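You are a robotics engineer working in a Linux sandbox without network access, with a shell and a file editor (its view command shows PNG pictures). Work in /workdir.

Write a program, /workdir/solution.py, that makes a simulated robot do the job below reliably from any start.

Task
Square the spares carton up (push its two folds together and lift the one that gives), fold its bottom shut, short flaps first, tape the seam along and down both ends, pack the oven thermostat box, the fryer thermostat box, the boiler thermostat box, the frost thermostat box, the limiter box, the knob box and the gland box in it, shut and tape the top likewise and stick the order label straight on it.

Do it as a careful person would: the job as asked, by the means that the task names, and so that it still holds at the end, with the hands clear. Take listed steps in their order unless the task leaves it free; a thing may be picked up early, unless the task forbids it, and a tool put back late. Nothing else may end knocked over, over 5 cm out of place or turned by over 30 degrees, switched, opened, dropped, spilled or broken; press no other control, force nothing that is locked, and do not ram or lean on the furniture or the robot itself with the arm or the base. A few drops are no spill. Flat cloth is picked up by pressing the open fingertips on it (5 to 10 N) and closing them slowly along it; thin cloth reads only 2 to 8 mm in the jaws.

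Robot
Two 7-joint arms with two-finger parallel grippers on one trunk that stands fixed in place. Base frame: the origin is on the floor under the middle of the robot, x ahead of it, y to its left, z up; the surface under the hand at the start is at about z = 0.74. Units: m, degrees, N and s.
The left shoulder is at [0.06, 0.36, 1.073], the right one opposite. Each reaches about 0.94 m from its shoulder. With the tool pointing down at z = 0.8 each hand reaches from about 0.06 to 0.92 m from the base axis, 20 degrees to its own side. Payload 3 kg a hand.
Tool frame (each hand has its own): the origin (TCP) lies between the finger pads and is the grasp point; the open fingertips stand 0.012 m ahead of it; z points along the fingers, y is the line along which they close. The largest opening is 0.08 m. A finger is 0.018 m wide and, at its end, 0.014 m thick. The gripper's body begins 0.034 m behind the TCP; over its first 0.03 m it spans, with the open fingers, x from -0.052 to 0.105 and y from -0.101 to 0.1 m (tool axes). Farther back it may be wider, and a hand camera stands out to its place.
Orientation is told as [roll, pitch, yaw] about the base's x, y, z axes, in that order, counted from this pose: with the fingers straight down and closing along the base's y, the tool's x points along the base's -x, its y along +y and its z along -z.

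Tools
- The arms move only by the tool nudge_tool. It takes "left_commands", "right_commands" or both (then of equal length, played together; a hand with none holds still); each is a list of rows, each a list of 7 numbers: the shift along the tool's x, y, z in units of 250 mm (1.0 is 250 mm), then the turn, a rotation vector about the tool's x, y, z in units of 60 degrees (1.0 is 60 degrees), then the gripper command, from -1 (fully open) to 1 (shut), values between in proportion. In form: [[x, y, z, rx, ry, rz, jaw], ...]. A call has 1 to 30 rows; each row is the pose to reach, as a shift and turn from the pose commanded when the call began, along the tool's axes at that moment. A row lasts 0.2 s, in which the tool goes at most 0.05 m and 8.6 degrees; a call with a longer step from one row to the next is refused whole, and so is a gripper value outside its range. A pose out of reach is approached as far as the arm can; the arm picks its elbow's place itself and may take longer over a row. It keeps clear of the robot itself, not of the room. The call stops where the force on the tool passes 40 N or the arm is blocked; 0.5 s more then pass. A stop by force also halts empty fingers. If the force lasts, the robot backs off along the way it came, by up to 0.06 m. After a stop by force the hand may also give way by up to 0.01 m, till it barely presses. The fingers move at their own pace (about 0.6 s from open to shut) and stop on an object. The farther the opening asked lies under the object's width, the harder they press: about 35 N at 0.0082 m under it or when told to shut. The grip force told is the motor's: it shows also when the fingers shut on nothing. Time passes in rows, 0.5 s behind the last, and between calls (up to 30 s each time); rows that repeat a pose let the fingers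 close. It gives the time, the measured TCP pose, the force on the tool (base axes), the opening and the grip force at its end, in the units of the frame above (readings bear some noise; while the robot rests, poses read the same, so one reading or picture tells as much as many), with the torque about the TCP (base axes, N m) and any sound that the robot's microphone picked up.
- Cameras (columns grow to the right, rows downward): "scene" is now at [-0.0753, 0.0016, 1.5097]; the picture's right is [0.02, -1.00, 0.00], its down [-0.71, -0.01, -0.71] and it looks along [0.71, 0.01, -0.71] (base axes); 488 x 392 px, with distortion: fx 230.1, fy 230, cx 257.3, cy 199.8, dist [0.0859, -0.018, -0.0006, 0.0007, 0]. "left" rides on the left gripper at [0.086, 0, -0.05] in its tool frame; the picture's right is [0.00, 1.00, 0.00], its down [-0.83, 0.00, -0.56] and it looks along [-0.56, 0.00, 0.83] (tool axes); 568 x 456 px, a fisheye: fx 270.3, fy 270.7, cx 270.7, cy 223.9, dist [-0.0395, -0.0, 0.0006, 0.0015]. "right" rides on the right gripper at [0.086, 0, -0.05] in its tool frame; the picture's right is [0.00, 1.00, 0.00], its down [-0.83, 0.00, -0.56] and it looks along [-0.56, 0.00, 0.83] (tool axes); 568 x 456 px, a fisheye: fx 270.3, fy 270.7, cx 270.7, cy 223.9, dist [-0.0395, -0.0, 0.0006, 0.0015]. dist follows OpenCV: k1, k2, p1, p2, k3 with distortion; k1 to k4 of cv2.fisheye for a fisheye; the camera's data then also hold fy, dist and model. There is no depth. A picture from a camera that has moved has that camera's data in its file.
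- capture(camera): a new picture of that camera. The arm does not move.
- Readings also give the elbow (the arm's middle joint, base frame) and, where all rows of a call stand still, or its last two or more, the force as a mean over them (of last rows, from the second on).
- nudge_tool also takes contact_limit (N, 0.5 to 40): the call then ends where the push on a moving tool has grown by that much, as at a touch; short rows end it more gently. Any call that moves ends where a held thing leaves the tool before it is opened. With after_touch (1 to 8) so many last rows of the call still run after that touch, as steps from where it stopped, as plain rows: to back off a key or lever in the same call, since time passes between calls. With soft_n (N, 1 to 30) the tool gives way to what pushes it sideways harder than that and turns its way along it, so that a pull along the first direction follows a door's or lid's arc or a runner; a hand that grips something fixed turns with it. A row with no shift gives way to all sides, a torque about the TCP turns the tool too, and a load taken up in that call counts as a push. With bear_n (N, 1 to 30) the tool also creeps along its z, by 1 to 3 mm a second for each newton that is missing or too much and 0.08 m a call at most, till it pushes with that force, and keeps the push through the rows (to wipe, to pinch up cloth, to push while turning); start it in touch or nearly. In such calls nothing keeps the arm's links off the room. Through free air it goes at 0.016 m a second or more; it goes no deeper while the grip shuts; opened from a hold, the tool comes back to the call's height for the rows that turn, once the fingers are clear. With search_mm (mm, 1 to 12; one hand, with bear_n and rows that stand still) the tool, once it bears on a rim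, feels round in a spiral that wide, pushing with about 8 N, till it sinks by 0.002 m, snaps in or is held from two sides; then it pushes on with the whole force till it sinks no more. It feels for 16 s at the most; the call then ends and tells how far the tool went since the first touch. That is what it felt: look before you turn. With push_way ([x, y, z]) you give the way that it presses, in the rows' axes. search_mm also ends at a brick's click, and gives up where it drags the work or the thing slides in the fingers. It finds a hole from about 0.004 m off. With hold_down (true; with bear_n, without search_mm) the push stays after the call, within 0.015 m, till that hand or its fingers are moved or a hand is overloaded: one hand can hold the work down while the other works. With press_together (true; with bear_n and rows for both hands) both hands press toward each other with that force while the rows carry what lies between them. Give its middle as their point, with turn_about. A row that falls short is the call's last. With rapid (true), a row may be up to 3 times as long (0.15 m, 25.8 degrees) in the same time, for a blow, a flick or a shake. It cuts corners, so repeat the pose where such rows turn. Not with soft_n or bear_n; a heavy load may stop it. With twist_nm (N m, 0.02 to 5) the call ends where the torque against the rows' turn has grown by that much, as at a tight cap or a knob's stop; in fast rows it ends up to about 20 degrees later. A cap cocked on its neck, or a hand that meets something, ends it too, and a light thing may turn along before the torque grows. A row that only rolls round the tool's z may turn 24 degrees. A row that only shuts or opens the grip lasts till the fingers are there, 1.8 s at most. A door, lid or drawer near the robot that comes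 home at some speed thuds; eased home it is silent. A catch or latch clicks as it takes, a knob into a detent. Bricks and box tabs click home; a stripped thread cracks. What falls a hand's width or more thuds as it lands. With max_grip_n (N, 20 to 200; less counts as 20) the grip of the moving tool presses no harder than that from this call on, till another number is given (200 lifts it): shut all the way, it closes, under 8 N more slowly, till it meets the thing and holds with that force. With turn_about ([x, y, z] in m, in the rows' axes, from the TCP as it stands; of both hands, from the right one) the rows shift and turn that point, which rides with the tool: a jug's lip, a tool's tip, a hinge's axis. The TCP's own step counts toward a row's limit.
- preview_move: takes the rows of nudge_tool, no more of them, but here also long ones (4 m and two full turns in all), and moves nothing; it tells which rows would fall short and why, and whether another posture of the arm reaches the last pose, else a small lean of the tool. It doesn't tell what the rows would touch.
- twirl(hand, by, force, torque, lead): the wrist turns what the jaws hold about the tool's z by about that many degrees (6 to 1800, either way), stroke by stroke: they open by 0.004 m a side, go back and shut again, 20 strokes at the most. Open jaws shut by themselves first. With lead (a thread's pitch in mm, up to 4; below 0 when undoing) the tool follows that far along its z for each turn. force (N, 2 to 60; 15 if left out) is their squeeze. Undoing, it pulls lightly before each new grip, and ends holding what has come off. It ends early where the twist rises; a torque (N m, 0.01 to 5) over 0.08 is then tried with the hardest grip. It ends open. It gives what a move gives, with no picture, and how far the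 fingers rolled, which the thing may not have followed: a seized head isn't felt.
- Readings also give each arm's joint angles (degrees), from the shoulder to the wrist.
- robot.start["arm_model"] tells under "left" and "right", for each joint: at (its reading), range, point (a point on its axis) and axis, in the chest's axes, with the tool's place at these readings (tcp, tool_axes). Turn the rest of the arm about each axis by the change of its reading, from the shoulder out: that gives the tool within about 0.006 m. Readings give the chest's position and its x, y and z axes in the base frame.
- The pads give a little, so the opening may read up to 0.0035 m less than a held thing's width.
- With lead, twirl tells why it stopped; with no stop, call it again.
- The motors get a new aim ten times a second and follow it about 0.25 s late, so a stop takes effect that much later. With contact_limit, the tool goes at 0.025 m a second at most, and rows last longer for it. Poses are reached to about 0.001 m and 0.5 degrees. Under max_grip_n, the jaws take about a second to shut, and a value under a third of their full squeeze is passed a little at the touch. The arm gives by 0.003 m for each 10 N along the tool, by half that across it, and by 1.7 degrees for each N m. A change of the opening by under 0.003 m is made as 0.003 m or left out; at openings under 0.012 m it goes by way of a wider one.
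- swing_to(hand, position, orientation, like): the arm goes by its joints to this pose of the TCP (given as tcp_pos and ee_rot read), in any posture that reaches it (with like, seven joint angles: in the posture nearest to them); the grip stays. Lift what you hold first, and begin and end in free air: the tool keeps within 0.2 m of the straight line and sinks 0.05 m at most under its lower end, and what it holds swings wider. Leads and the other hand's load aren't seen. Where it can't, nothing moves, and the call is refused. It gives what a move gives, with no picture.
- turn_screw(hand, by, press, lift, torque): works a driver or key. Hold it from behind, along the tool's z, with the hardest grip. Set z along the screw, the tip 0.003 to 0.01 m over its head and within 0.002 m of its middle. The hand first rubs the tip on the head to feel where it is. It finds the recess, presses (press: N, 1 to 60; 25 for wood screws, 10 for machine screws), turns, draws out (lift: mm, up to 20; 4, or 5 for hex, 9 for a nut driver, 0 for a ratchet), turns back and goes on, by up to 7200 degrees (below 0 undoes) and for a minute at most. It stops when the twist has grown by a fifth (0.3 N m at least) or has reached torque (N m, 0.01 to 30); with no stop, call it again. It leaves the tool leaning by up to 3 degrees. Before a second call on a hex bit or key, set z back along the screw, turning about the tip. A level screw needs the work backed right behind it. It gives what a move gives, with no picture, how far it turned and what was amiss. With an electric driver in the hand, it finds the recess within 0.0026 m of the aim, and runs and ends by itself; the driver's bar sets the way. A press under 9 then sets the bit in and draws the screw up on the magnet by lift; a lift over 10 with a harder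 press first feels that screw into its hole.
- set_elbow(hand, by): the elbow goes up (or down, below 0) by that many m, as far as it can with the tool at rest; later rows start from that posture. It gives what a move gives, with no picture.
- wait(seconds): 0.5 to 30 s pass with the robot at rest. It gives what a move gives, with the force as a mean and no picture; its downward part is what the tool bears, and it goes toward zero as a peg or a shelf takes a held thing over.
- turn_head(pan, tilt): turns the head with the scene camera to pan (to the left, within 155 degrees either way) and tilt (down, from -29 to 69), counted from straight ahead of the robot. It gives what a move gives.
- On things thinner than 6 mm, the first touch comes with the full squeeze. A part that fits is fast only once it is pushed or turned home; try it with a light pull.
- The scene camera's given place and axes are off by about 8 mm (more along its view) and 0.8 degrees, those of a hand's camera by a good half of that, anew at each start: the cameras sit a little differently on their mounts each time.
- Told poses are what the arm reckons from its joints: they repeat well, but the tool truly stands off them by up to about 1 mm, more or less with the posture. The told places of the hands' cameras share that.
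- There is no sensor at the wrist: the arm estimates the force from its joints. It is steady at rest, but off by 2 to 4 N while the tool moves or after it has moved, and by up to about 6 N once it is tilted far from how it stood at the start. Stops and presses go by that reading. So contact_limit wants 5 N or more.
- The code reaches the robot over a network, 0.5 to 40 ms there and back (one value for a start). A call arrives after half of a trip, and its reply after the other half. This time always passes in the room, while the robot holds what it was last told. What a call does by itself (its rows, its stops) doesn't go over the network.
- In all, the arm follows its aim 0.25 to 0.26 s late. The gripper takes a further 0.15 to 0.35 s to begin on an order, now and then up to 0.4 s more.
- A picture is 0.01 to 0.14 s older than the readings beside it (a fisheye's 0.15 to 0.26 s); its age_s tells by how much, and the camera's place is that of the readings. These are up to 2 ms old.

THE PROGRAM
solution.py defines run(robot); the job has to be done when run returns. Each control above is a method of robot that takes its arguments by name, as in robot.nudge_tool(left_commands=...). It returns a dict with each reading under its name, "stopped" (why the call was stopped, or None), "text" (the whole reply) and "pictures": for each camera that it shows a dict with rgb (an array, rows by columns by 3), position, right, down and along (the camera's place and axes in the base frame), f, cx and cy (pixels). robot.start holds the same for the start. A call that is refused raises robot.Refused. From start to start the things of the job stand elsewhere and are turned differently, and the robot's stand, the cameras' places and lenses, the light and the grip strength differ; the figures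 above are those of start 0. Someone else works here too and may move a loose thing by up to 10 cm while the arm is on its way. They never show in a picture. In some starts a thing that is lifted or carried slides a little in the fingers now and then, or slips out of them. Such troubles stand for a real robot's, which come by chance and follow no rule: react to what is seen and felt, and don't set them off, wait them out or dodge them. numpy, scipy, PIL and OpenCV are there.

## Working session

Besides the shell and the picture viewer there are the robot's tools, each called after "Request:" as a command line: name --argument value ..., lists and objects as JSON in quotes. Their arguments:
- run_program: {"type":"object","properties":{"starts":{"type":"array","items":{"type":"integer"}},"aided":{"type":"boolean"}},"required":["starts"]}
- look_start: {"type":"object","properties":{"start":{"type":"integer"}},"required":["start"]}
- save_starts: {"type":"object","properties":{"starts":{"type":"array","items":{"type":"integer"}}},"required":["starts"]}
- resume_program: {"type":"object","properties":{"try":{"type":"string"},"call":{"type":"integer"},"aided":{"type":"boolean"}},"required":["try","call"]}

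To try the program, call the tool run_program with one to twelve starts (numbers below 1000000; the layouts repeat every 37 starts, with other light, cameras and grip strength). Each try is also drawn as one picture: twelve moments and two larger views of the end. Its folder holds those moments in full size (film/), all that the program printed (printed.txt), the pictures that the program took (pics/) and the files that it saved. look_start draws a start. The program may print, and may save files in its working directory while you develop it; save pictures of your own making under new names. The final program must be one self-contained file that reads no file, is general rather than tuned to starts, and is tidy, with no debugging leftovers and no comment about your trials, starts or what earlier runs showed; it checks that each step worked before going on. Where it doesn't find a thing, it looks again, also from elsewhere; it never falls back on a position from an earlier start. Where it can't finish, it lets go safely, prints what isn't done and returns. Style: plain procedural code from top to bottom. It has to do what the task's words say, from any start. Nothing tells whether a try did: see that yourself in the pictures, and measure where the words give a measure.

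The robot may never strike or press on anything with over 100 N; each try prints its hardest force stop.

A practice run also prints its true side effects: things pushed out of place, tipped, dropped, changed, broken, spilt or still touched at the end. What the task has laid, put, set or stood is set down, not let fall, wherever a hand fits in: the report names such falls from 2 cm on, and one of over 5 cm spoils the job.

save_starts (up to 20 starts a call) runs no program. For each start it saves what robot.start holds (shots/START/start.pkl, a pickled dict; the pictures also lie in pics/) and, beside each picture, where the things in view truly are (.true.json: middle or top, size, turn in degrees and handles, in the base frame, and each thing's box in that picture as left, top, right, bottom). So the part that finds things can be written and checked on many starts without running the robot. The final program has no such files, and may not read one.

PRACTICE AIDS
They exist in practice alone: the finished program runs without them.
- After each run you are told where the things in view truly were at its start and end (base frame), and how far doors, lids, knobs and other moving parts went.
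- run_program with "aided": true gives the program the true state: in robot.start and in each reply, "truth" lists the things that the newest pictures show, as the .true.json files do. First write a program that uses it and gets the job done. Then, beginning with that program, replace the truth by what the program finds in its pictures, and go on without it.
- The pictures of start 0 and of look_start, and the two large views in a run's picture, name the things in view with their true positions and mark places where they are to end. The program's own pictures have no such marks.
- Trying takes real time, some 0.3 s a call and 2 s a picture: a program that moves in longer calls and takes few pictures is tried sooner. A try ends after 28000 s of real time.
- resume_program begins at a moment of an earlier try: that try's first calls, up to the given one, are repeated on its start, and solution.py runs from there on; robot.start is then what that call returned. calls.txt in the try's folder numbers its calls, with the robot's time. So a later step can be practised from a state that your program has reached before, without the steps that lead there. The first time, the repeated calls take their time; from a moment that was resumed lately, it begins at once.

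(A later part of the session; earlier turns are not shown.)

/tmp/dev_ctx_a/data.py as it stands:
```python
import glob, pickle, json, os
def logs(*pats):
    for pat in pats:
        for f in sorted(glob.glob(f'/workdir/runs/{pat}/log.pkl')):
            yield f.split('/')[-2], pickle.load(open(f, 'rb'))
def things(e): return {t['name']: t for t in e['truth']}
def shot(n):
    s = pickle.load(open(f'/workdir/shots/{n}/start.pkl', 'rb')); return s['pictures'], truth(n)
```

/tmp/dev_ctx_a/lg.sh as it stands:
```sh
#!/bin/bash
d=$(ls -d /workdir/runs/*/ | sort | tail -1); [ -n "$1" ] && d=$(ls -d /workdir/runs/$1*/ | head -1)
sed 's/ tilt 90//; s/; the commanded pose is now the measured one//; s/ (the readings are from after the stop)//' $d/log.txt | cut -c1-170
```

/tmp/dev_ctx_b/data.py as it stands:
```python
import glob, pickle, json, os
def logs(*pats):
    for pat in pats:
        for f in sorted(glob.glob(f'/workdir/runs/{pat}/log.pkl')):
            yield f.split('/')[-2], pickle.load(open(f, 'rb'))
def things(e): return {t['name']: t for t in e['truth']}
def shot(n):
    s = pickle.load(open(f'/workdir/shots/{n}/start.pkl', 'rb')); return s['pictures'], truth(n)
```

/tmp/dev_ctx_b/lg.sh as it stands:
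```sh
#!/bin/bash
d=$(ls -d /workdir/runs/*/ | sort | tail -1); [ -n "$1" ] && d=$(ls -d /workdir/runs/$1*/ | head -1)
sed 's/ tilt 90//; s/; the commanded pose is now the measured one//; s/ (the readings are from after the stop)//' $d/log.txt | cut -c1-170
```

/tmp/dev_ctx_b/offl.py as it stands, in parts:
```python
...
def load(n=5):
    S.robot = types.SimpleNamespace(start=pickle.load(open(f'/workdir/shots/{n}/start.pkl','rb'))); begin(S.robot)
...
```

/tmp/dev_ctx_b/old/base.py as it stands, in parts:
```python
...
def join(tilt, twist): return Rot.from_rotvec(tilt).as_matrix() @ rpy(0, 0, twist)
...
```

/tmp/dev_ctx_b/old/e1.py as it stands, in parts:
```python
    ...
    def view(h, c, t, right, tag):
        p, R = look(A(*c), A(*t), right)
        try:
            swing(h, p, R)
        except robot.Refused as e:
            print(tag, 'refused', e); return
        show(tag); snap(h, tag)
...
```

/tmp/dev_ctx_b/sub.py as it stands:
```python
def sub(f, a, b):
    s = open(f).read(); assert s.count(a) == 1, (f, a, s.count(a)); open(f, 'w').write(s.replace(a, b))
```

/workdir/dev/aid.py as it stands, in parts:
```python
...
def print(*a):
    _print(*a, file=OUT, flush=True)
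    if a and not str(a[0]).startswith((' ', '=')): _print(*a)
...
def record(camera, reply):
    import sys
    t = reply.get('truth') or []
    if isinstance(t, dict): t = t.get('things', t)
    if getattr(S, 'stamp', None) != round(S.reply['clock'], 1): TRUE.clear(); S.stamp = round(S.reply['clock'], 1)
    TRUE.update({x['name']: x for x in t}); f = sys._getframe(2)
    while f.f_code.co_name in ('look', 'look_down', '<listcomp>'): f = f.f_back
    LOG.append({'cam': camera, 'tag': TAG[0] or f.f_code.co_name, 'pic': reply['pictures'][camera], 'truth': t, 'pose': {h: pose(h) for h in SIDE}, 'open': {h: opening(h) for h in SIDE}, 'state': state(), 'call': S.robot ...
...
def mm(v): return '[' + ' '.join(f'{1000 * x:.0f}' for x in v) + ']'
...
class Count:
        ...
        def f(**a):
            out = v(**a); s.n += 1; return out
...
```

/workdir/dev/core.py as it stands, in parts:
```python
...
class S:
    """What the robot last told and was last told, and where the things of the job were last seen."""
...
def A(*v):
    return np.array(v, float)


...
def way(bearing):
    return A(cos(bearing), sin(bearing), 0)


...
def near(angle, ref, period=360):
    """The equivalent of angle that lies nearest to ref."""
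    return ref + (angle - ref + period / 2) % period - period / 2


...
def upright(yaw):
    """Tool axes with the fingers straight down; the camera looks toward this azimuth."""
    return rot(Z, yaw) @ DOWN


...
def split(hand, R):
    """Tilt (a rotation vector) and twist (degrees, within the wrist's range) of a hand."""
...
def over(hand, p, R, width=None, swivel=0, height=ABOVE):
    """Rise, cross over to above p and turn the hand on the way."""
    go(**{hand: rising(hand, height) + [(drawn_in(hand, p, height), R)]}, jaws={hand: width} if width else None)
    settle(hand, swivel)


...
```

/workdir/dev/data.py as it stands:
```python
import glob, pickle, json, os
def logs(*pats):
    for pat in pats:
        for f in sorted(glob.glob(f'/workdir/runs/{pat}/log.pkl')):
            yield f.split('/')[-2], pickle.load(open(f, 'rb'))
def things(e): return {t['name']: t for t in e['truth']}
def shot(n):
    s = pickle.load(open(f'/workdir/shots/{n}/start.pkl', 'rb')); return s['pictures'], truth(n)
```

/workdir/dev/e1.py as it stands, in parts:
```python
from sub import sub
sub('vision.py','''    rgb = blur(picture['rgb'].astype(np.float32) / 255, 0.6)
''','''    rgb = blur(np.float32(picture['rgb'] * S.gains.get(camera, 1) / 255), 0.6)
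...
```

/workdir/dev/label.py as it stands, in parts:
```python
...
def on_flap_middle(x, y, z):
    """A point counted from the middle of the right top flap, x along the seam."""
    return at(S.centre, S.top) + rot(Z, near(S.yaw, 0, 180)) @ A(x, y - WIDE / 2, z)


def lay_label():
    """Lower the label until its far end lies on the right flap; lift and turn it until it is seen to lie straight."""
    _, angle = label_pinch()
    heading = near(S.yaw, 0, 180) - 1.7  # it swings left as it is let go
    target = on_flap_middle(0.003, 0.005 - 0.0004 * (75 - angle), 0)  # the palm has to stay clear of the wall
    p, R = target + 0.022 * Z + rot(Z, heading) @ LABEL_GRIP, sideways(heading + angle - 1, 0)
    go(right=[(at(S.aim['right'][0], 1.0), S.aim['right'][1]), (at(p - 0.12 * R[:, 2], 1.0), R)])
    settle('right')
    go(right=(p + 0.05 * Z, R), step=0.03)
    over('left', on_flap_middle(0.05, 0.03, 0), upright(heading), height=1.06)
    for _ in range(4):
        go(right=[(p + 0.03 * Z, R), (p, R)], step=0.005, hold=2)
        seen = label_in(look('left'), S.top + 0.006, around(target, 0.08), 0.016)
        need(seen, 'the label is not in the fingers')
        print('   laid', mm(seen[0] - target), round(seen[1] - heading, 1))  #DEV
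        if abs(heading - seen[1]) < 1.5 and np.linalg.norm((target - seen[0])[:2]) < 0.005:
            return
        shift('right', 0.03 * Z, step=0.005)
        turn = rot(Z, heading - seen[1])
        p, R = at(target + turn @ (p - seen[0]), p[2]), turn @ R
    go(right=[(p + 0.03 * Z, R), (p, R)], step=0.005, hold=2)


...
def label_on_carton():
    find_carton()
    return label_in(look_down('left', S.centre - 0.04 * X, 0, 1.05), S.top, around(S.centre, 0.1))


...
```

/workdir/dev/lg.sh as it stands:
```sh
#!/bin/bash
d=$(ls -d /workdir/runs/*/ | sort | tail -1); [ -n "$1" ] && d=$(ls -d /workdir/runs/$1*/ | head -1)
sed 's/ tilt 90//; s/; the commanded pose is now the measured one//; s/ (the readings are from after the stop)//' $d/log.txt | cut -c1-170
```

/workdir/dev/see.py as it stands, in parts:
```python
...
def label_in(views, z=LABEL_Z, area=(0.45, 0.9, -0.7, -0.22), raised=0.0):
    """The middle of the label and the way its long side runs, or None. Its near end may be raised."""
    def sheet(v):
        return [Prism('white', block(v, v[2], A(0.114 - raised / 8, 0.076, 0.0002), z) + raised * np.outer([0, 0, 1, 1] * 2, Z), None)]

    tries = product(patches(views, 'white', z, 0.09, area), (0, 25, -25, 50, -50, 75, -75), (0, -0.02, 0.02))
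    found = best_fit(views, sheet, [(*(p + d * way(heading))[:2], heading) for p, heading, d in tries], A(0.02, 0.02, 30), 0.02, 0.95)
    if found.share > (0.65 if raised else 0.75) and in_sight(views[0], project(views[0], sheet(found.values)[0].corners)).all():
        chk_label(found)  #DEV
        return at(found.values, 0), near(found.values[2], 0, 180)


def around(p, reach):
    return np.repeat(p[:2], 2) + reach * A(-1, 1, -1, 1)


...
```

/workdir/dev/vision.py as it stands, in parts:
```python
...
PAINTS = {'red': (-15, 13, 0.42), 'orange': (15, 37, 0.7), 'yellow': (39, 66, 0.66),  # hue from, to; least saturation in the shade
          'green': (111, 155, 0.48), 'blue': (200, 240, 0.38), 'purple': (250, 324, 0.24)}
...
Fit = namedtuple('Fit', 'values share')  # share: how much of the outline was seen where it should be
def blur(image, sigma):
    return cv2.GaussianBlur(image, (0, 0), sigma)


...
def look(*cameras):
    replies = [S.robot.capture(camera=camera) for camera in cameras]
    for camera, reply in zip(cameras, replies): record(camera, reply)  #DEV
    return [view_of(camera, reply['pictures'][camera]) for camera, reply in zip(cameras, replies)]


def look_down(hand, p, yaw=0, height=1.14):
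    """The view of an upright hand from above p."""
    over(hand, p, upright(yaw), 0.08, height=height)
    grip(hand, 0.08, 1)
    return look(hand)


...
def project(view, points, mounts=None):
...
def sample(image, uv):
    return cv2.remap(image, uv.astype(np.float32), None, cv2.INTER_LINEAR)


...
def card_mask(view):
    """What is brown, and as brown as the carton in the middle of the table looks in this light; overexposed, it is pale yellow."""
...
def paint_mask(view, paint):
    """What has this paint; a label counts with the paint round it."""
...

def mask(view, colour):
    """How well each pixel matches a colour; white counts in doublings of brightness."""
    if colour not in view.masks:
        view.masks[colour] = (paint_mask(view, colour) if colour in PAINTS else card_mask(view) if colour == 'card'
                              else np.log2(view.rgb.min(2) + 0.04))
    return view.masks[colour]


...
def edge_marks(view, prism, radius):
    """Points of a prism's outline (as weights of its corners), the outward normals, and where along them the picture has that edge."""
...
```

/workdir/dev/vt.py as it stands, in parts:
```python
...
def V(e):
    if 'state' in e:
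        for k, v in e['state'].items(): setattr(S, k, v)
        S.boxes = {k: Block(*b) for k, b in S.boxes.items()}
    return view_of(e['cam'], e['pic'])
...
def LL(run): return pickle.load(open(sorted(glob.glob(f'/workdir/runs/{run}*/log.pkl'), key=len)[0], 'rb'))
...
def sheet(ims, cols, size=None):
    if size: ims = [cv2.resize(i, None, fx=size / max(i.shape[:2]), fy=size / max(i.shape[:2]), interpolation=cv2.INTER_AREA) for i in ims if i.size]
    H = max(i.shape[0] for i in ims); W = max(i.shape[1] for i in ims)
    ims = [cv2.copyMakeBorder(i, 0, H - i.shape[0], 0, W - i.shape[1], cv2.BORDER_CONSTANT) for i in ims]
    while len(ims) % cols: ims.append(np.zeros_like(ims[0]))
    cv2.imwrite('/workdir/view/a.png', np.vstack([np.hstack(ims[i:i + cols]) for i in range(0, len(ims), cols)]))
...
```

```bash
cd /workdir/dev; ./lg.sh 141_start434 | sed -n '/^== 5/,/^== 6/p' | cut -c1-170; ./lg.sh 141_start434 | sed -n '/^== 8/,$p' | cut -c1-200
```

```text
== 5 pack the boxes call 216 t 418
   carton [1 0] 90.1 sk1 0.85 err [1 -1] 0.1
   gripped oven thermostat 0.0508 436.5
   carton [-1 -1] 90.0 sk-0 0.89 err [-1 -2] -0.0
   settle left (array([ 28.,  43.,  12.,  66., -32.,  92.,  44.]), array([ 22.,  45.,  24.,  65., -38.,  95.,  46.])) [0 0 -0]
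   set 0.0508 -0.0 False
   gripped fryer thermostat 0.0511 465.4
   carton [-1 -2] 89.9 sk-0 1.00 err [-1 -1] -0.1
   settle left (array([   8.,   39.,   42.,   81.,  -44.,   95., -124.]), array([  31.,   33.,   11.,   83.,  -28.,   87., -132.])) [0 -0 1]
   set 0.0508 -0.001 False
   move boiler thermostat ('left', -90, 0, 0, 0.008, 0)
The boiler thermostat box: stopped in row 5 (left hand): the force on the tool changed by as much as was asked; the commanded pose now lies on the row's line, as far alon
   settle left False [2 1 1]
   move boiler thermostat ('left', -90, 0, 0, 0.008, 0)
The boiler thermostat box: stopped in row 5 (left hand): the force on the tool changed by as much as was asked; the commanded pose now lies on the row's line, as far alon
   settle left False [1 4 -0]
   move boiler thermostat ('left', -90, 0, 0, 0.008, 0)
The boiler thermostat box: stopped in row 5 (left hand): the force on the tool changed by as much as was asked; the commanded pose now lies on the row's line, as far alon
   settle left False [2 1 -0]
   move boiler thermostat ('left', -90, 0, 0, 0.008, 0)
The boiler thermostat box: stopped in row 5 (left hand): the force on the tool changed by as much as was asked; the commanded pose now lies on the row's line, as far alon
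   move boiler thermostat ('left', -90, 0, 0, 0.008, 0)
The boiler thermostat box: stopped in row 5 (left hand): the force on the tool changed by as much as was asked; the commanded pose now lies on the row's line, as far alon
   settle left False [2 0 1]
   move boiler thermostat ('left', -90, 0, 0, 0.008, 0)
   settle left (array([  3.,  33.,   8.,  82.,  -4.,  66., -45.]), array([ 33.,  37., -32.,  81.,  20.,  67., -58.])) [-0 -1 -1]
The boiler thermostat box: stopped in row 5 (left hand): the force on the tool changed by as much as was asked; the commanded pose now lies on the row's line, as far alon
   settle left (array([ 41.,  -5., -36., 113.,  -3.,  71.,   7.]), array([  4.,  -3.,   0., 112.,  -0.,  71.,   4.])) [2 -1 1]
   move boiler thermostat ('left', -90, 0, 0, 0.008, 0)
The boiler thermostat box: stopped in row 6 (left hand): the force on the tool changed by as much as was asked; the commanded pose now lies on the row's line, as far alon
   settle left False [-0 1 1]
   move boiler thermostat ('left', -90, 0, 0, 0.008, 0)
The boiler thermostat box: stopped in row 5 (left hand): the force on the tool changed by as much as was asked; the commanded pose now lies on the row's line, as far alon
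   settle left False [4 1 2]
pack_boxes: the boiler thermostat box could not be picked up
   TROUBLE call 337 t 612 [] qL[ 1 -3  3 112  0 71  4] qR[-22 26  4 109 67 92 43]
   carton [0 -1] 89.9 sk1 0.89 err [0 -0] -0.1
   move boiler thermostat ('left', -90, 0, 0, 0.008, 0)
The boiler thermostat box: stopped in row 5 (left hand): the force on the tool changed by as much as was asked; the commanded pose now lies on the row's line, as far alon
   settle left False [2 3 1]
   gripped boiler thermostat 0.0511 653.9
   carton [-1 -2] 89.7 sk-0 1.00 err [-1 -1] -0.3
   settle left (array([27., 32.,  6., 83., -4., 65., 33.]), array([ 10.,  35.,  29.,  83., -17.,  66.,  41.])) [-1 -0 0]
   set 0.0511 -0.001 False
   gripped frost thermostat 0.0508 682.3
   carton [-1 -4] 89.6 sk-0 1.00 err [-1 -1] -0.4
   set 0.0508 -0.0007 True
   ove[41 57 767]90/0 fry[-40 66 767]89/0 boi[40 -15 766]90/5 fro[-42 -16 766]90/5
   settle left False [1 1 -2]
   BOX limiter 1.00 [695 217] err [2 0] -0 False 0 88
   gripped limiter 0.0448 711.6
   carton [-1 -4] 89.6 sk-0 0.98 err [-1 -1] -0.4
   settle left (array([ 32.,  43.,   7.,  66., -28.,  92.,  42.]), array([ 23.,  45.,  23.,  65., -38.,  95.,  46.])) [-1 -1 -0]
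   set 0.0448 -0.0008 False
   gripped knob 0.0469 738.6
   carton [-1 -4] 89.7 sk-0 0.98 err [-1 -1] -0.3
   settle left (array([ -14.,   40.,   61.,   95.,  -38.,   68., -124.]), array([   7.,   27.,   32.,   97.,  -16.,   61., -136.])) [-0 -0 -0]
   set 0.0469 -0.0004 False
   gripped gland 0.0448 767.7
   carton [-1 -4] 89.8 sk-0 0.98 err [-1 -1] -0.2
   settle left (array([25., 32.,  8., 83., -5., 65., 34.]), array([  9.,  36.,  30.,  83., -18.,  67.,  42.])) [-0 -0 0]
   set 0.0448 -0.0005 False
   ove[41 57 767]90/0 fry[-40 66 767]89/0 boi[40 -15 766]90/5 fro[-42 -16 766]90/5 lim[32 55 805]92/0 kno[-29 -17 807]90/5 gla[34 -18 801]90/5
== 6 fold the top shut call 445 t 786
== 8 stick the label on call 550 t 996
   carton [0 0] -0.2 sk-1 1.00 err [1 0] -0.2
   carton [-1 -0] 0.2 sk-0 1.00 err [-0 -0] 0.2
   label [755 -520] 1.0 0.98 err [1 -2] -0.0
   pinch 75
   label [637 -45] -2.0 0.86 err [2 1] -2.0
   laid [0 3 -845] -0.5
   pressed [0 0 -4] [-0 -0 -3] 9
   carton [0 1] 0.0 sk-1 1.00 err [1 -0] 0.0
   label [635 -46] -3.7 1.00 err [2 1] -0.7
   carton [0 0] -0.1 sk-1 1.00 err [1 -1] -0.1
   label [635 -46] -3.7 1.00 err [2 1] -0.7
The label lies 3.6 degrees off the seam.
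   FINAL label [-1 -38 845] -3.0 0 troubles 1 t 1121 calls 604
The carton is packed, taped and labelled.
```

```bash
cd /workdir/dev; cat > t.py <<'E'
exec(open('vt.py').read())
L=LL('141_start419'); idx=[i for i,e in enumerate(L) if e['tag'] in('lay_label','label_on_carton')]; print([(i,L[i]['tag']) for i in idx])
ims=[]
for i in idx[:3]:
    v=V(L[i]); ims.append(v.lens['rgb'][...,::-1]); m=mask(v,'white'); ims.append(cv2.cvtColor(np.uint8(np.clip(255+150*m,0,255)),cv2.COLOR_GRAY2BGR))
    for y in (-0.02,0.0,0.04,0.085,0.1):
        print(sample(v.lens['rgb'],project(v,on_flap_middle(0.02,y,0.005)[None,None])),end=' ')
    print(S.gains)
sheet(ims,2)
E
python3 t.py
```

```text
[(104, 'label_on_carton'), (108, 'lay_label'), (110, 'lay_label'), (112, 'lay_label'), (117, 'label_on_carton')]
[[[255 240 176]]] [[[255 242 179]]] [[[255 223 120]]] [[[255 247 183]]] [[[252 248 184]]] {'scene': array([1.002, 1.   , 0.968]), 'left': array([1.034, 1.   , 0.926]), 'right': array([1.002, 1.   , 0.979])}
[[[255 255 255]]] [[[246 246 247]]] [[[255 255 255]]] [[[254 216 156]]] [[[253 216 157]]] {'scene': array([1.002, 1.   , 0.968]), 'left': array([1.034, 1.   , 0.926]), 'right': array([1.002, 1.   , 0.979])}
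[[[254 255 255]]] [[[215 219 219]]] [[[255 255 255]]] [[[249 211 151]]] [[[248 209 151]]] {'scene': array([1.002, 1.   , 0.968]), 'left': array([1.034, 1.   , 0.926]), 'right': array([1.002, 1.   , 0.979])}
```

View /workdir/view/a.png

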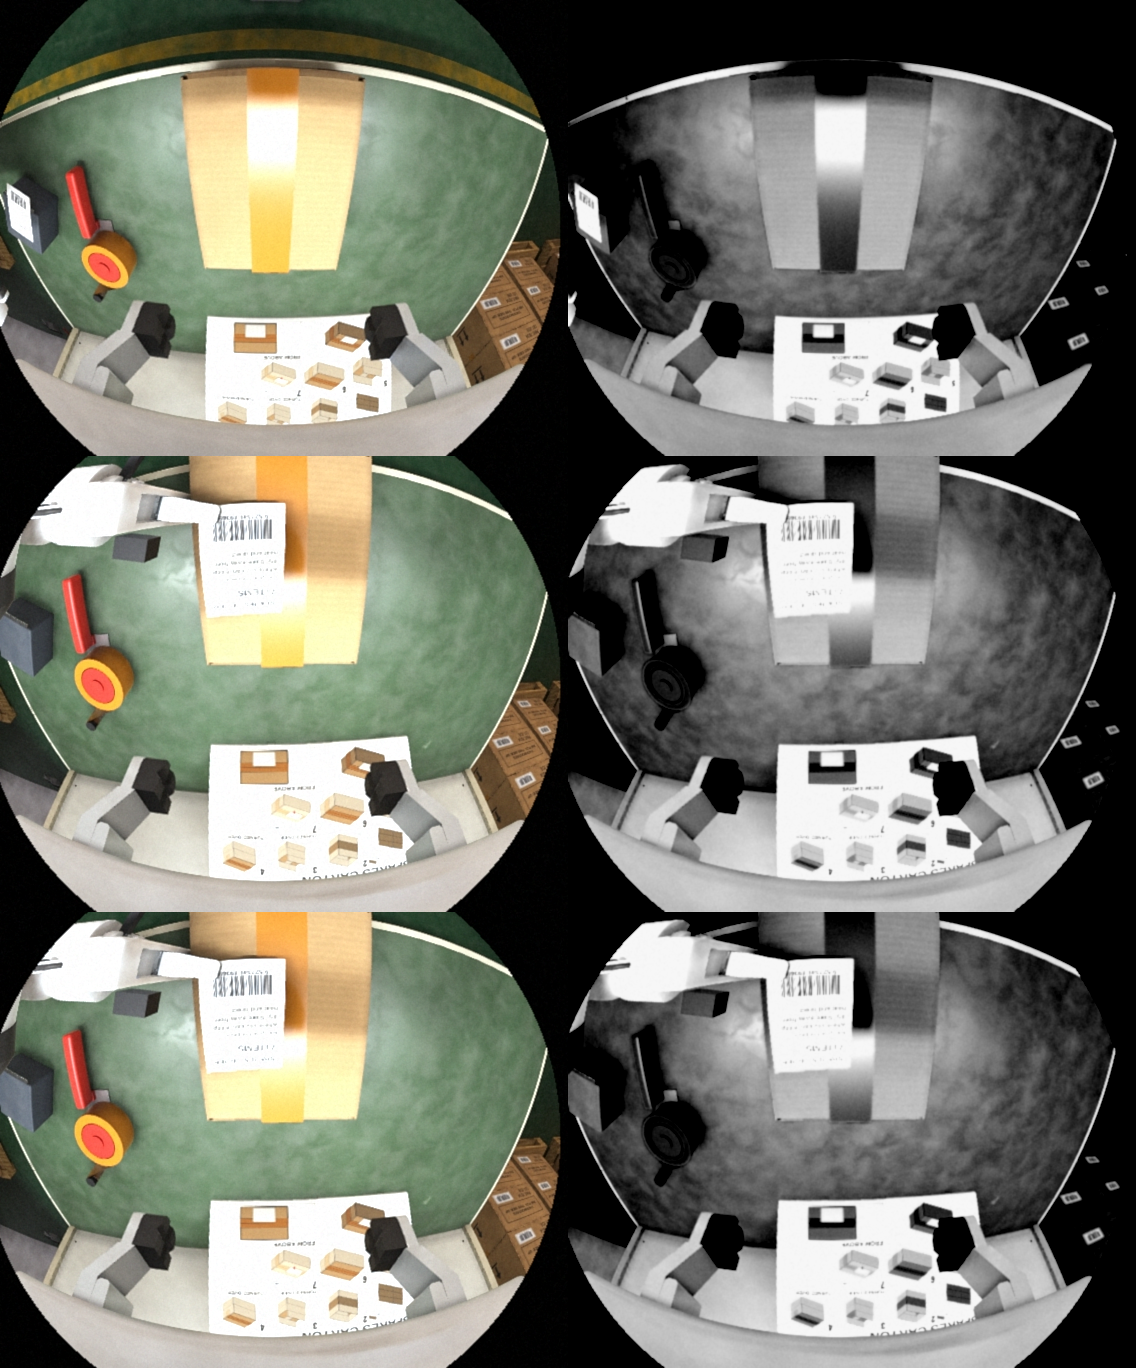

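```bash
cd /workdir/dev; cat > t.py <<'E'
exec(open('vt.py').read())
from multiprocessing import Pool
cv2.setNumThreads(1)
_bf=best_fit; last=[None]
def best_fit(*a,**k):
    last[0]=_bf(*a,**k); return last[0]
def one(f):
    L=pickle.load(open(f,'rb')); out=[]
    for i,e in enumerate(L):
        if e['tag'] not in('lay_label','label_on_carton','take_label'): continue
        t={x['name']:x for x in e['truth']}.get('order label'); row=[]
        for b in (0,0.35):
            v=V(e); m=v.rgb.min(2); raw=blur(np.float32(v.lens['rgb'].min(2)),0.6)
            v.masks['white']=np.float32(np.log2(m+0.04)+b*np.clip((raw-205)/35,0,1))
            last[0]=Fit(None,-1)
            g=label_in([v]) if e['tag']=='take_label' else label_in([v],S.top+0.006,around(on_flap_middle(0,0,0),0.08),0.016) if e['tag']=='lay_label' else label_in([v],S.top,around(S.centre,0.1))
            r=last[0]; on=t and (e['tag']=='take_label' or abs(t['centre'][1]-S.centre[1])<0.1)
            row.append(f"{r.share:.2f}"+(f"/{1000*np.linalg.norm(r.values[:2]-t['centre'][:2]):.0f}/{near(r.values[2]-t['yaw']-90,0,180):.1f}" if on and r.values is not None else '-'))
        out.append(e['tag'][:3]+' '+'>'.join(row))
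    return f.split('/')[-2],out
with Pool(2) as P:
    for r,o in P.imap(one,sorted(glob.glob('/workdir/runs/141_*/log.pkl')+glob.glob('/workdir/runs/139_*/log.pkl'))): print(r[-3:],' | '.join(o))
E
python3 t.py
```

```text
412 lab 0.48->0.48- | tak 0.97/0/-0.3>0.97/0/-0.3 | lay 0.83/2/-2.0>0.83/2/-2.0 | lab 1.00/2/-0.2>1.00/2/-0.2 | lab 1.00/2/-0.3>1.00/2/-0.3
416 lab 0.46->0.46- | tak 0.97/3/0.1>0.97/3/0.1 | lay 0.85/3/-1.0>0.85/3/-1.0 | lay 0.86/3/-0.8>0.86/3/-1.1 | lab 1.00/3/-0.1>1.00/3/-0.1 | lab 1.00/3/-0.1>1.00/3/-0.1
417 lab 0.46->0.46- | tak 0.95/2/-0.3>0.97/2/-0.3 | lay 0.86/2/-1.4>0.86/2/-1.4 | lab 0.90/2/0.5>0.99/2/0.5 | lab 0.90/1/0.7>0.99/1/0.7
419 
424 lab 0.48->0.48- | tak 0.98/1/-0.1>0.98/1/-0.1 | lay 0.86/2/-1.8>0.86/2/-1.8 | lab 1.00/1/-0.7>1.00/1/-0.7 | lab 1.00/1/-0.6>1.00/1/-0.6
425 lab 0.46->0.46- | tak 0.98/1/-0.3>0.98/1/-0.3 | lay 0.89/1/-1.2>0.89/1/-1.2 | lab 1.00/1/0.2>1.00/1/0.2 | lab 1.00/2/0.2>1.00/2/0.2
426 
427 lab 0.46->0.46- | tak 0.97/1/-0.0>0.97/1/-0.0 | lay 0.86/1/-1.1>0.86/1/-1.1 | lab 1.00/1/-0.1>1.00/1/-0.1 | lab 1.00/0/0.1>1.00/0/0.1
428 lab 0.46->0.46- | tak 0.98/1/0.2>0.98/1/0.2 | lay 0.86/1/-1.0>0.86/1/-1.0 | lab 1.00/1/-0.3>1.00/1/-0.2 | lab 1.00/1/-0.2>1.00/1/-0.2
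429 lab 0.47->0.47- | tak 0.97/2/0.3>0.97/2/0.3 | lay 0.88/1/-1.1>0.88/1/-1.1 | lab 1.00/1/0.8>1.00/1/0.8 | lab 1.00/1/0.7>1.00/1/0.7
430 lab 0.46->0.46- | tak 0.98/2/-0.3>0.98/2/-0.3 | lay 0.88/1/-1.0>0.88/1/-1.0 | lab 1.00/2/-0.3>1.00/2/-0.3 | lab 1.00/2/-0.5>1.00/2/-0.5
431 lab 0.46->0.46- | tak 0.98/3/-0.2>0.98/3/-0.2 | lay 0.85/1/-1.8>0.86/1/-1.7 | lab 1.00/1/-0.5>1.00/1/-0.5 | lab 1.00/2/-0.3>1.00/2/-0.3
419 lab 0.46->0.46- | tak 0.97/2/0.5>0.99/2/0.5 | lay 0.58/1/-2.2>0.63/1/-1.9 | lay 0.61/0/-2.0>0.66/0/-1.7 | lay 0.51/1/-2.3>0.58/1/-2.0 | lab 0.44->0.44- | tak 0.45/262/79.8>0.45/262/79.8
426 lab 0.46->0.46- | tak 0.96/2/0.2>0.96/2/0.2 | lay 0.85/1/-1.2>0.85/1/-1.3 | lab 1.00/1/-0.6>1.00/1/-0.6 | lab 1.00/1/-0.6>1.00/1/-0.6
432 lab 0.45->0.45- | tak 0.98/2/-0.2>0.98/2/-0.2 | lay 0.88/3/-1.4>0.88/3/-1.4 | lab 1.00/2/-0.5>1.00/2/-0.5 | lab 1.00/3/-0.3>1.00/3/-0.3
433 lab 0.47->0.47- | tak 0.97/0/0.1>0.97/0/0.1 | lay 0.76/1/-0.8>0.79/1/-0.9 | lab 1.00/1/-0.4>1.00/1/-0.4 | lab 1.00/1/-0.4>1.00/1/-0.4
434 lab 0.46->0.46- | tak 0.98/2/-0.0>0.98/2/-0.0 | lay 0.86/3/-2.0>0.86/3/-2.0 | lab 1.00/2/-0.7>1.00/2/-0.7 | lab 1.00/2/-0.7>1.00/2/-0.7
435 lab 0.46->0.46- | tak 0.98/0/-0.1>0.98/0/-0.1 | lay 0.77/2/-2.0>0.77/2/-2.0 | lab 1.00/1/0.0>1.00/1/0.0 | lab 1.00/2/0.1>1.00/2/0.1
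436 lab 0.46->0.46- | tak 0.97/0/0.2>0.97/0/0.2 | lay 0.85/1/-1.8>0.85/1/-1.8 | lab 1.00/1/0.1>1.00/1/0.1 | lab 1.00/1/-0.1>1.00/1/-0.1
437 lab 0.46->0.46- | tak 0.98/1/0.2>0.98/1/0.2 | lay 0.87/1/-1.7>0.87/1/-1.7 | lab 1.00/1/-0.5>1.00/1/-0.5 | lab 1.00/1/-0.4>1.00/1/-0.4
438 lab 0.47->0.47- | tak 0.98/2/-0.0>0.98/2/-0.0 | lay 0.87/1/-1.7>0.87/1/-1.7 | lab 1.00/2/-0.5>1.00/2/-0.5 | lab 1.00/1/-0.4>1.00/1/-0.4
439 lab 0.47->0.47- | tak 0.97/1/0.2>0.97/1/0.1 | lay 0.87/2/-1.2>0.87/2/-1.2 | lab 1.00/1/0.6>1.00/1/0.5 | lab 1.00/1/0.6>1.00/1/0.6
440 lab 0.47->0.47- | tak 0.97/0/-0.0>0.97/0/-0.0 | lay 0.82/2/-2.0>0.82/2/-2.0 | lab 1.00/1/-0.6>1.00/2/-0.6 | lab 1.00/1/-0.5>1.00/1/-0.5
441 lab 0.47->0.47- | tak 0.97/1/-0.2>0.97/1/-0.2 | lay 0.84/1/-1.3>0.84/1/-1.3 | lab 1.00/2/-0.6>1.00/2/-0.6 | lab 1.00/1/-0.6>1.00/1/-0.6
```

```bash
cd /workdir/dev; cat > t.py <<'E'
exec(open('vt.py').read())
_bf=best_fit; last=[None]
def best_fit(*a,**k):
    last[0]=_bf(*a,**k); last.append(a[1]); return last[0]
ims=[]
for run,b in (('141_start419',0),('141_start419',0.35),('141_start419',0.8),('141_start434',0)):
  L=LL(run); e=[e for e in L if e['tag']=='lay_label'][0]
  v=V(e); m=v.rgb.min(2); raw=blur(np.float32(v.lens['rgb'].min(2)),0.6)
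  v.masks['white']=np.float32(np.log2(m+0.04)+b*np.clip((raw-205)/35,0,1))
  label_in([v],S.top+0.006,around(on_flap_middle(0,0,0),0.08),0.016); r=last[0]; pr=last[-1](r.values)[0]
  w,n,s,c=edge_marks(v,pr,3); uv=project(v,w@pr.corners); d=s-(uv*n).sum(1)
  im=cv2.resize(v.lens['rgb'][...,::-1],None,fx=4,fy=4,interpolation=cv2.INTER_CUBIC)
  for u,k in zip(uv+n*d[:,None],d): cv2.circle(im,tuple(((u+0.5)*4).astype(int)),2,(255,0,0) if abs(k)<1.5 else (0,0,255),-1)
  a=(uv.min(0)-20).astype(int)*4; ims.append(im[max(a[1],0):a[1]+640,a[0]:a[0]+520]); print(r.share,c,len(d))
sheet(ims,4)
E
python3 t.py
```

```text
0.5806451612903226 93 74
0.6344086021505376 93 82
0.6344086021505376 93 83
0.8631578947368421 95 93
```

View /workdir/view/a.png

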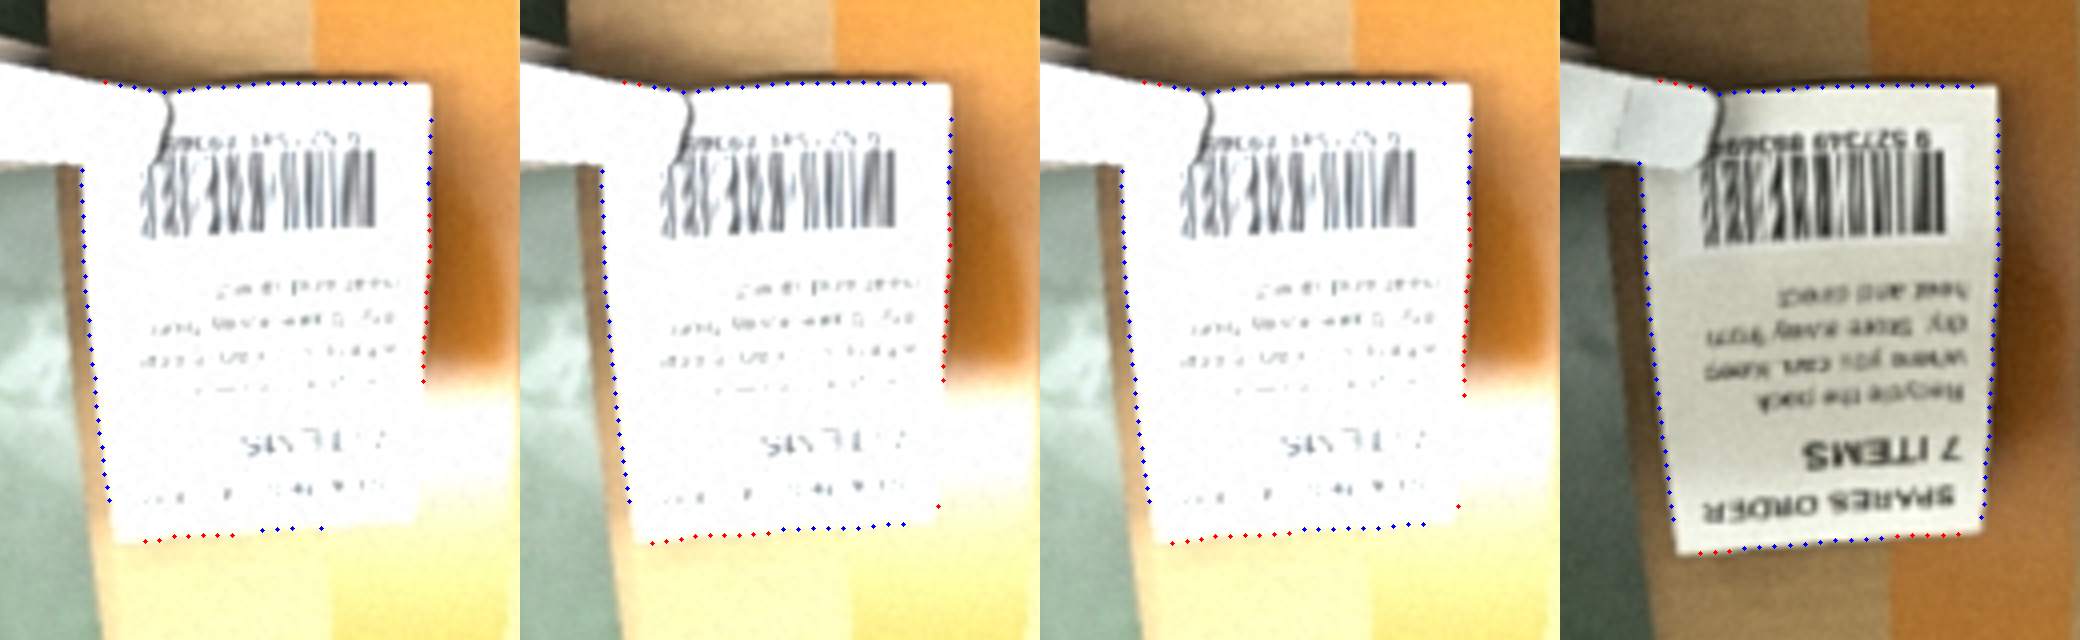

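```bash
cd /workdir/dev; cat > t.py <<'E'
exec(open('vt.py').read())
from multiprocessing import Pool
cv2.setNumThreads(1)
_bf=best_fit; last=[None]; FINE=[0.002]
def best_fit(*a,**k):
    last[0]=_bf(*a,fine=FINE[0]); return last[0]
def one(f):
    L=pickle.load(open(f,'rb')); out=[]; fin=[e for e in L if e['tag']=='label_on_carton']; lay=[i for i,e in enumerate(L) if e['tag']=='lay_label']
    for i,e in enumerate(L):
        if e['tag'] not in('lay_label',) and not (fin and e is fin[0]): continue
        t={x['name']:x for x in e['truth']}.get('order label'); row=[]
        for b,FINE[0] in ((0,0.002),(0.35,0.005)):
            v=V(e); m=v.rgb.min(2); raw=blur(np.float32(v.lens['rgb'].min(2)),0.6)
            v.masks['white']=np.float32(np.log2(m+0.04)+b*np.clip((raw-205)/35,0,1))
            last[0]=Fit(None,-1)
            g=label_in([v],S.top+0.006,around(on_flap_middle(0,0,0),0.08),0.016)
            r=last[0]; on=t and abs(t['centre'][1]-S.centre[1])<0.1
            row.append(f"{r.share:.2f}"+(f"/{1000*np.linalg.norm(r.values[:2]-t['centre'][:2]):.0f}/{near(r.values[2],0,180):.1f}" if on and r.values is not None else '-'))
        out.append(e['tag'][:3]+' '+'>'.join(row))
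    if len(fin)>1:
        g=label_in([V(fin[-1])],S.top,around(S.centre,0.1)) if not (FINE.__setitem__(0,0.002)) else 0
        if g: out.append(f'end {g[1]:.1f}')
    return f.split('/')[-2],out
with Pool(2) as P:
    for r,o in P.imap(one,sorted(glob.glob('/workdir/runs/141_*/log.pkl')+glob.glob('/workdir/runs/139_*/log.pkl'))): print(r[-3:],' | '.join(o))
E
python3 t.py
```

```text
412 lab 0.44->0.46- | lay 0.83/2/-1.0>0.95/2/-1.1 | end 0.7
416 lab 0.44->0.44- | lay 0.85/3/-1.0>0.94/3/-1.0 | lay 0.86/3/-0.8>0.94/3/-1.1 | end -0.1
417 lab 0.44->0.44- | lay 0.86/2/-0.4>0.95/2/-0.5 | end -1.3
419 
424 lab 0.43->0.43- | lay 0.86/2/-2.8>0.93/2/-2.9 | end -1.6
425 lab 0.45->0.45- | lay 0.89/1/-2.2>0.96/1/-2.2 | end -1.8
426 
427 lab 0.44->0.44- | lay 0.86/1/-0.1>0.93/2/-0.2 | end 1.1
428 lab 0.44->0.44- | lay 0.86/1/-1.0>0.96/1/-1.0 | end 1.8
429 lab 0.43->0.43- | lay 0.88/1/-2.1>0.96/1/-2.1 | end -1.3
430 lab 0.45->0.45- | lay 0.88/1/-3.0>0.95/1/-3.1 | end -0.5
431 lab 0.44->0.44- | lay 0.85/1/-2.8>0.94/1/-2.8 | end -1.3
419 lab 0.41->0.42- | lay 0.58/1/-3.2>0.85/0/-2.5 | lay 0.61/0/-3.0>0.86/0/-2.3 | lay 0.51/1/-3.3>0.80/1/-2.6
426 lab 0.44->0.44- | lay 0.85/1/-2.2>0.95/1/-2.2 | end 0.4
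432 lab 0.43->0.43- | lay 0.88/3/-2.4>0.95/2/-2.4 | end -1.3
433 lab 0.44->0.44- | lay 0.76/1/-1.8>0.94/1/-2.4 | end 0.6
434 lab 0.46->0.46- | lay 0.86/3/-2.0>0.96/3/-2.0 | end -3.7
435 lab 0.43->0.43- | lay 0.77/2/0.0>0.95/2/-0.1 | end 1.1
436 lab 0.44->0.44- | lay 0.85/1/-2.8>0.94/1/-2.8 | end -0.1
437 lab 0.45->0.46- | lay 0.87/1/-2.7>0.93/1/-2.8 | end -1.4
438 lab 0.45->0.45- | lay 0.87/1/-2.7>0.95/1/-2.8 | end -1.4
439 lab 0.44->0.44- | lay 0.87/2/-2.2>0.95/2/-2.3 | end -0.4
440 lab 0.44->0.44- | lay 0.82/2/-3.0>0.94/2/-3.1 | end -1.5
441 lab 0.44->0.44- | lay 0.84/1/-2.3>0.94/1/-2.4 | end -0.6
```

```bash
cd /workdir/dev; cat > e.py <<'E'
from sub import sub
sub('vision.py', '''def mask(view, colour):
    """How well each pixel matches a colour; white counts in doublings of brightness."""
    if colour not in view.masks:
        view.masks[colour] = (paint_mask(view, colour) if colour in PAINTS else card_mask(view) if colour == 'card'
                              else np.log2(view.rgb.min(2) + 0.04))
''', '''def white_mask(view):
    """Doublings of brightness; what is overexposed is brighter than it reads."""
    return np.log2(view.rgb.min(2) + 0.04) + np.clip(blur(np.float32(view.lens['rgb'].min(2)), 0.6) - 205, 0, 35) / 100


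def mask(view, colour):
    """How well each pixel matches a colour."""
    if colour not in view.masks:
        view.masks[colour] = paint_mask(view, colour) if colour in PAINTS else card_mask(view) if colour == 'card' else white_mask(view)
''')
sub('see.py', """    found = best_fit(views, sheet, [(*(p + d * way(heading))[:2], heading) for p, heading, d in tries], A(0.02, 0.02, 30), 0.02, 0.95)
    if found.share > (0.65 if raised else 0.75) and""", """    starts = [(*(p + d * way(heading))[:2], heading) for p, heading, d in tries]
    found = best_fit(views, sheet, starts, A(0.02, 0.02, 30), 0.02, 0.95, 0.005 if raised else 0.002)
    if found.share > 0.7 and""")
sub('label.py', '''def lay_label():''', '''def label_from_above(x, z, raised=0.0):
    """The label over the carton, or None. The tape may glare, so the left hand also looks from the side."""
    for aside in (0.035, 0.13):
        views = look_down('left', on_flap_middle(x, aside, 0), near(S.yaw, 0, 180), 1.06)
        seen = label_in(views, S.top + z, around(on_flap_middle(0, 0.02, 0), 0.1), raised)
        if seen:
            return seen


def lay_label():''')
sub('label.py', """    over('left', on_flap_middle(0.05, 0.03, 0), upright(heading), height=1.06)
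""", "")
sub('label.py', "label_in(look('left'), S.top + 0.006, around(target, 0.08), 0.016)", "label_from_above(0.05, 0.006, 0.016)")
sub('label.py', "    return label_in(look_down('left', S.centre - 0.04 * X, 0, 1.05), S.top, around(S.centre, 0.1))", "    return label_from_above(-0.04, 0)")
sub('aid.py', "('look', 'look_down', '<listcomp>')", "('look', 'look_down', 'label_from_above', '<listcomp>')")
E
PYTHONPATH=. python3 e.py
cat > t.py <<'E'
exec(open('vt.py').read())
L=LL('141_start434'); idx=[i for i,e in enumerate(L) if e['tag'] in('pick','find_boxes')]; 
for i in idx:
    e=L[i]; T={x['name']:x for x in e['truth']}; V(e)
    if 'boiler thermostat' in S.boxes and 'fryer thermostat' not in S.boxes:
        print(i,e['tag'],mm(e['pose']['left'][0]),[(n[:3],mm(T[n+' box']['centre'][:2]),T[n+' box']['yaw']) for n in S.boxes if n+' box' in T and n[:3] in('boi','lim','gla')],[(n[:3],mm(b.centre[:2]),round(b.yaw)) for n,b in S.boxes.items() if n[:3] in('boi','lim','gla')]); last=i
        if e['tag']=='pick' and 'first' not in globals(): first=i
sheet([L[i]['pic']['rgb'][...,::-1] for i in (first,first+1,first+2,last)],2)
E
python3 t.py
```

```text
59 pick [763.7 248.3 864.9] [('boi', '[763.0 250.0]', -146.0), ('lim', '[691.0 219.0]', 59.0), ('gla', '[723.0 354.0]', -3.0)] [('boi', '[763.6 248.5]', 33), ('lim', '[692.1 219.2]', 59), ('gla', '[723.6 353.4]', -2)]
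60 find_boxes [600.3 320.0 1140.5] [('boi', '[763.0 250.0]', -146.0), ('lim', '[691.0 219.0]', 59.0), ('gla', '[723.0 354.0]', -3.0)] [('boi', '[764.4 249.2]', 33), ('lim', '[692.1 219.2]', 59), ('gla', '[723.6 353.4]', -2)]
61 pick [763.4 248.7 864.5] [('boi', '[763.0 250.0]', -146.0), ('lim', '[691.0 219.0]', 59.0), ('gla', '[723.0 354.0]', -3.0)] [('boi', '[763.6 248.5]', 34), ('lim', '[692.1 219.2]', 59), ('gla', '[723.6 353.4]', -2)]
62 find_boxes [600.2 320.2 1140.0] [('boi', '[763.0 250.0]', -146.0), ('lim', '[691.0 219.0]', 59.0), ('gla', '[723.0 354.0]', -3.0)] [('boi', '[763.6 249.9]', 33), ('lim', '[692.1 219.2]', 59), ('gla', '[723.6 353.4]', -2)]
63 pick [763.4 249.0 865.2] [('boi', '[763.0 250.0]', -146.0), ('lim', '[691.0 219.0]', 59.0), ('gla', '[723.0 354.0]', -3.0)] [('boi', '[763.4 248.7]', 33), ('lim', '[692.1 219.2]', 59), ('gla', '[723.6 353.4]', -2)]
64 find_boxes [600.5 320.3 1140.2] [('boi', '[763.0 250.0]', -146.0), ('lim', '[691.0 218.0]', 58.0), ('gla', '[723.0 354.0]', -3.0)] [('boi', '[764.2 249.6]', 34), ('lim', '[692.1 219.2]', 59), ('gla', '[723.6 353.4]', -2)]
65 pick [763.3 248.8 865.2] [('boi', '[763.0 250.0]', -146.0), ('lim', '[691.0 218.0]', 58.0), ('gla', '[723.0 354.0]', -3.0)] [('boi', '[763.6 248.7]', 34), ('lim', '[692.1 219.2]', 59), ('gla', '[723.6 353.4]', -2)]
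66 find_boxes [599.9 320.2 1140.9] [('boi', '[763.0 250.0]', -146.0), ('lim', '[691.0 218.0]', 58.0), ('gla', '[723.0 354.0]', -3.0)] [('boi', '[763.6 249.8]', 34), ('lim', '[692.1 219.2]', 59), ('gla', '[723.6 353.4]', -2)]
67 pick [762.8 248.6 864.6] [('boi', '[763.0 250.0]', -146.0), ('lim', '[691.0 218.0]', 58.0), ('gla', '[723.0 354.0]', -3.0)] [('boi', '[763.5 248.8]', 34), ('lim', '[692.1 219.2]', 59), ('gla', '[723.6 353.4]', -2)]
68 find_boxes [600.1 319.7 1139.9] [('boi', '[763.0 250.0]', -146.0), ('lim', '[691.0 218.0]', 58.0), ('gla', '[723.0 354.0]', -3.0)] [('boi', '[764.2 249.7]', 34), ('lim', '[692.1 219.2]', 59), ('gla', '[723.6 353.4]', -2)]
69 pick [763.9 248.6 864.8] [('boi', '[763.0 250.0]', -146.0), ('lim', '[691.0 218.0]', 58.0), ('gla', '[723.0 354.0]', -3.0)] [('boi', '[763.6 248.6]', 34), ('lim', '[692.1 219.2]', 59), ('gla', '[723.6 353.4]', -2)]
70 find_boxes [600.3 320.1 1140.4] [('boi', '[763.0 250.0]', -146.0), ('lim', '[692.0 218.0]', 58.0), ('gla', '[723.0 354.0]', -3.0)] [('boi', '[763.8 249.4]', 34), ('lim', '[692.1 219.2]', 59), ('gla', '[723.6 353.4]', -2)]
71 pick [764.2 248.5 865.4] [('boi', '[763.0 250.0]', -146.0), ('lim', '[692.0 218.0]', 58.0), ('gla', '[723.0 354.0]', -3.0)] [('boi', '[763.9 248.5]', 33), ('lim', '[692.1 219.2]', 59), ('gla', '[723.6 353.4]', -2)]
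72 find_boxes [599.9 320.2 1140.4] [('boi', '[763.0 250.0]', -146.0), ('lim', '[692.0 218.0]', 58.0), ('gla', '[723.0 354.0]', -3.0)] [('boi', '[764.1 249.7]', 34), ('lim', '[692.1 219.2]', 59), ('gla', '[723.6 353.4]', -2)]
73 pick [763.4 248.3 864.5] [('boi', '[763.0 250.0]', -146.0), ('lim', '[692.0 218.0]', 58.0), ('gla', '[723.0 354.0]', -3.0)] [('boi', '[763.6 248.5]', 34), ('lim', '[692.1 219.2]', 59), ('gla', '[723.6 353.4]', -2)]
74 find_boxes [599.9 319.9 1140.0] [('boi', '[763.0 250.0]', -146.0), ('lim', '[693.0 217.0]', 57.0), ('gla', '[723.0 354.0]', -3.0)] [('boi', '[763.9 249.2]', 34), ('lim', '[692.1 219.2]', 59), ('gla', '[723.6 353.4]', -2)]
78 find_boxes [599.9 319.9 1140.4] [('boi', '[763.0 250.0]', -146.0), ('lim', '[693.0 217.0]', 57.0), ('gla', '[723.0 354.0]', -3.0)] [('boi', '[763.8 248.7]', 34), ('lim', '[692.1 219.2]', 59), ('gla', '[723.6 353.4]', -2)]
79 pick [763.7 248.5 864.7] [('boi', '[763.0 250.0]', -146.0), ('lim', '[693.0 217.0]', 57.0), ('gla', '[723.0 354.0]', -3.0)] [('boi', '[763.4 248.2]', 34), ('lim', '[693.2 217.1]', 57), ('gla', '[722.9 353.1]', -3)]
80 find_boxes [599.9 319.6 1139.9] [('boi', '[763.0 250.0]', -146.0), ('lim', '[693.0 217.0]', 57.0), ('gla', '[723.0 354.0]', -3.0)] [('boi', '[764.3 249.4]', 34), ('lim', '[693.2 217.1]', 57), ('gla', '[722.9 353.1]', -3)]
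81 pick [756.0 260.3 865.0] [('boi', '[763.0 250.0]', -146.0), ('lim', '[693.0 217.0]', 57.0), ('gla', '[723.0 354.0]', -3.0)] [('boi', '[763.5 248.3]', 33), ('lim', '[693.2 217.1]', 57), ('gla', '[722.9 353.1]', -3)]
```

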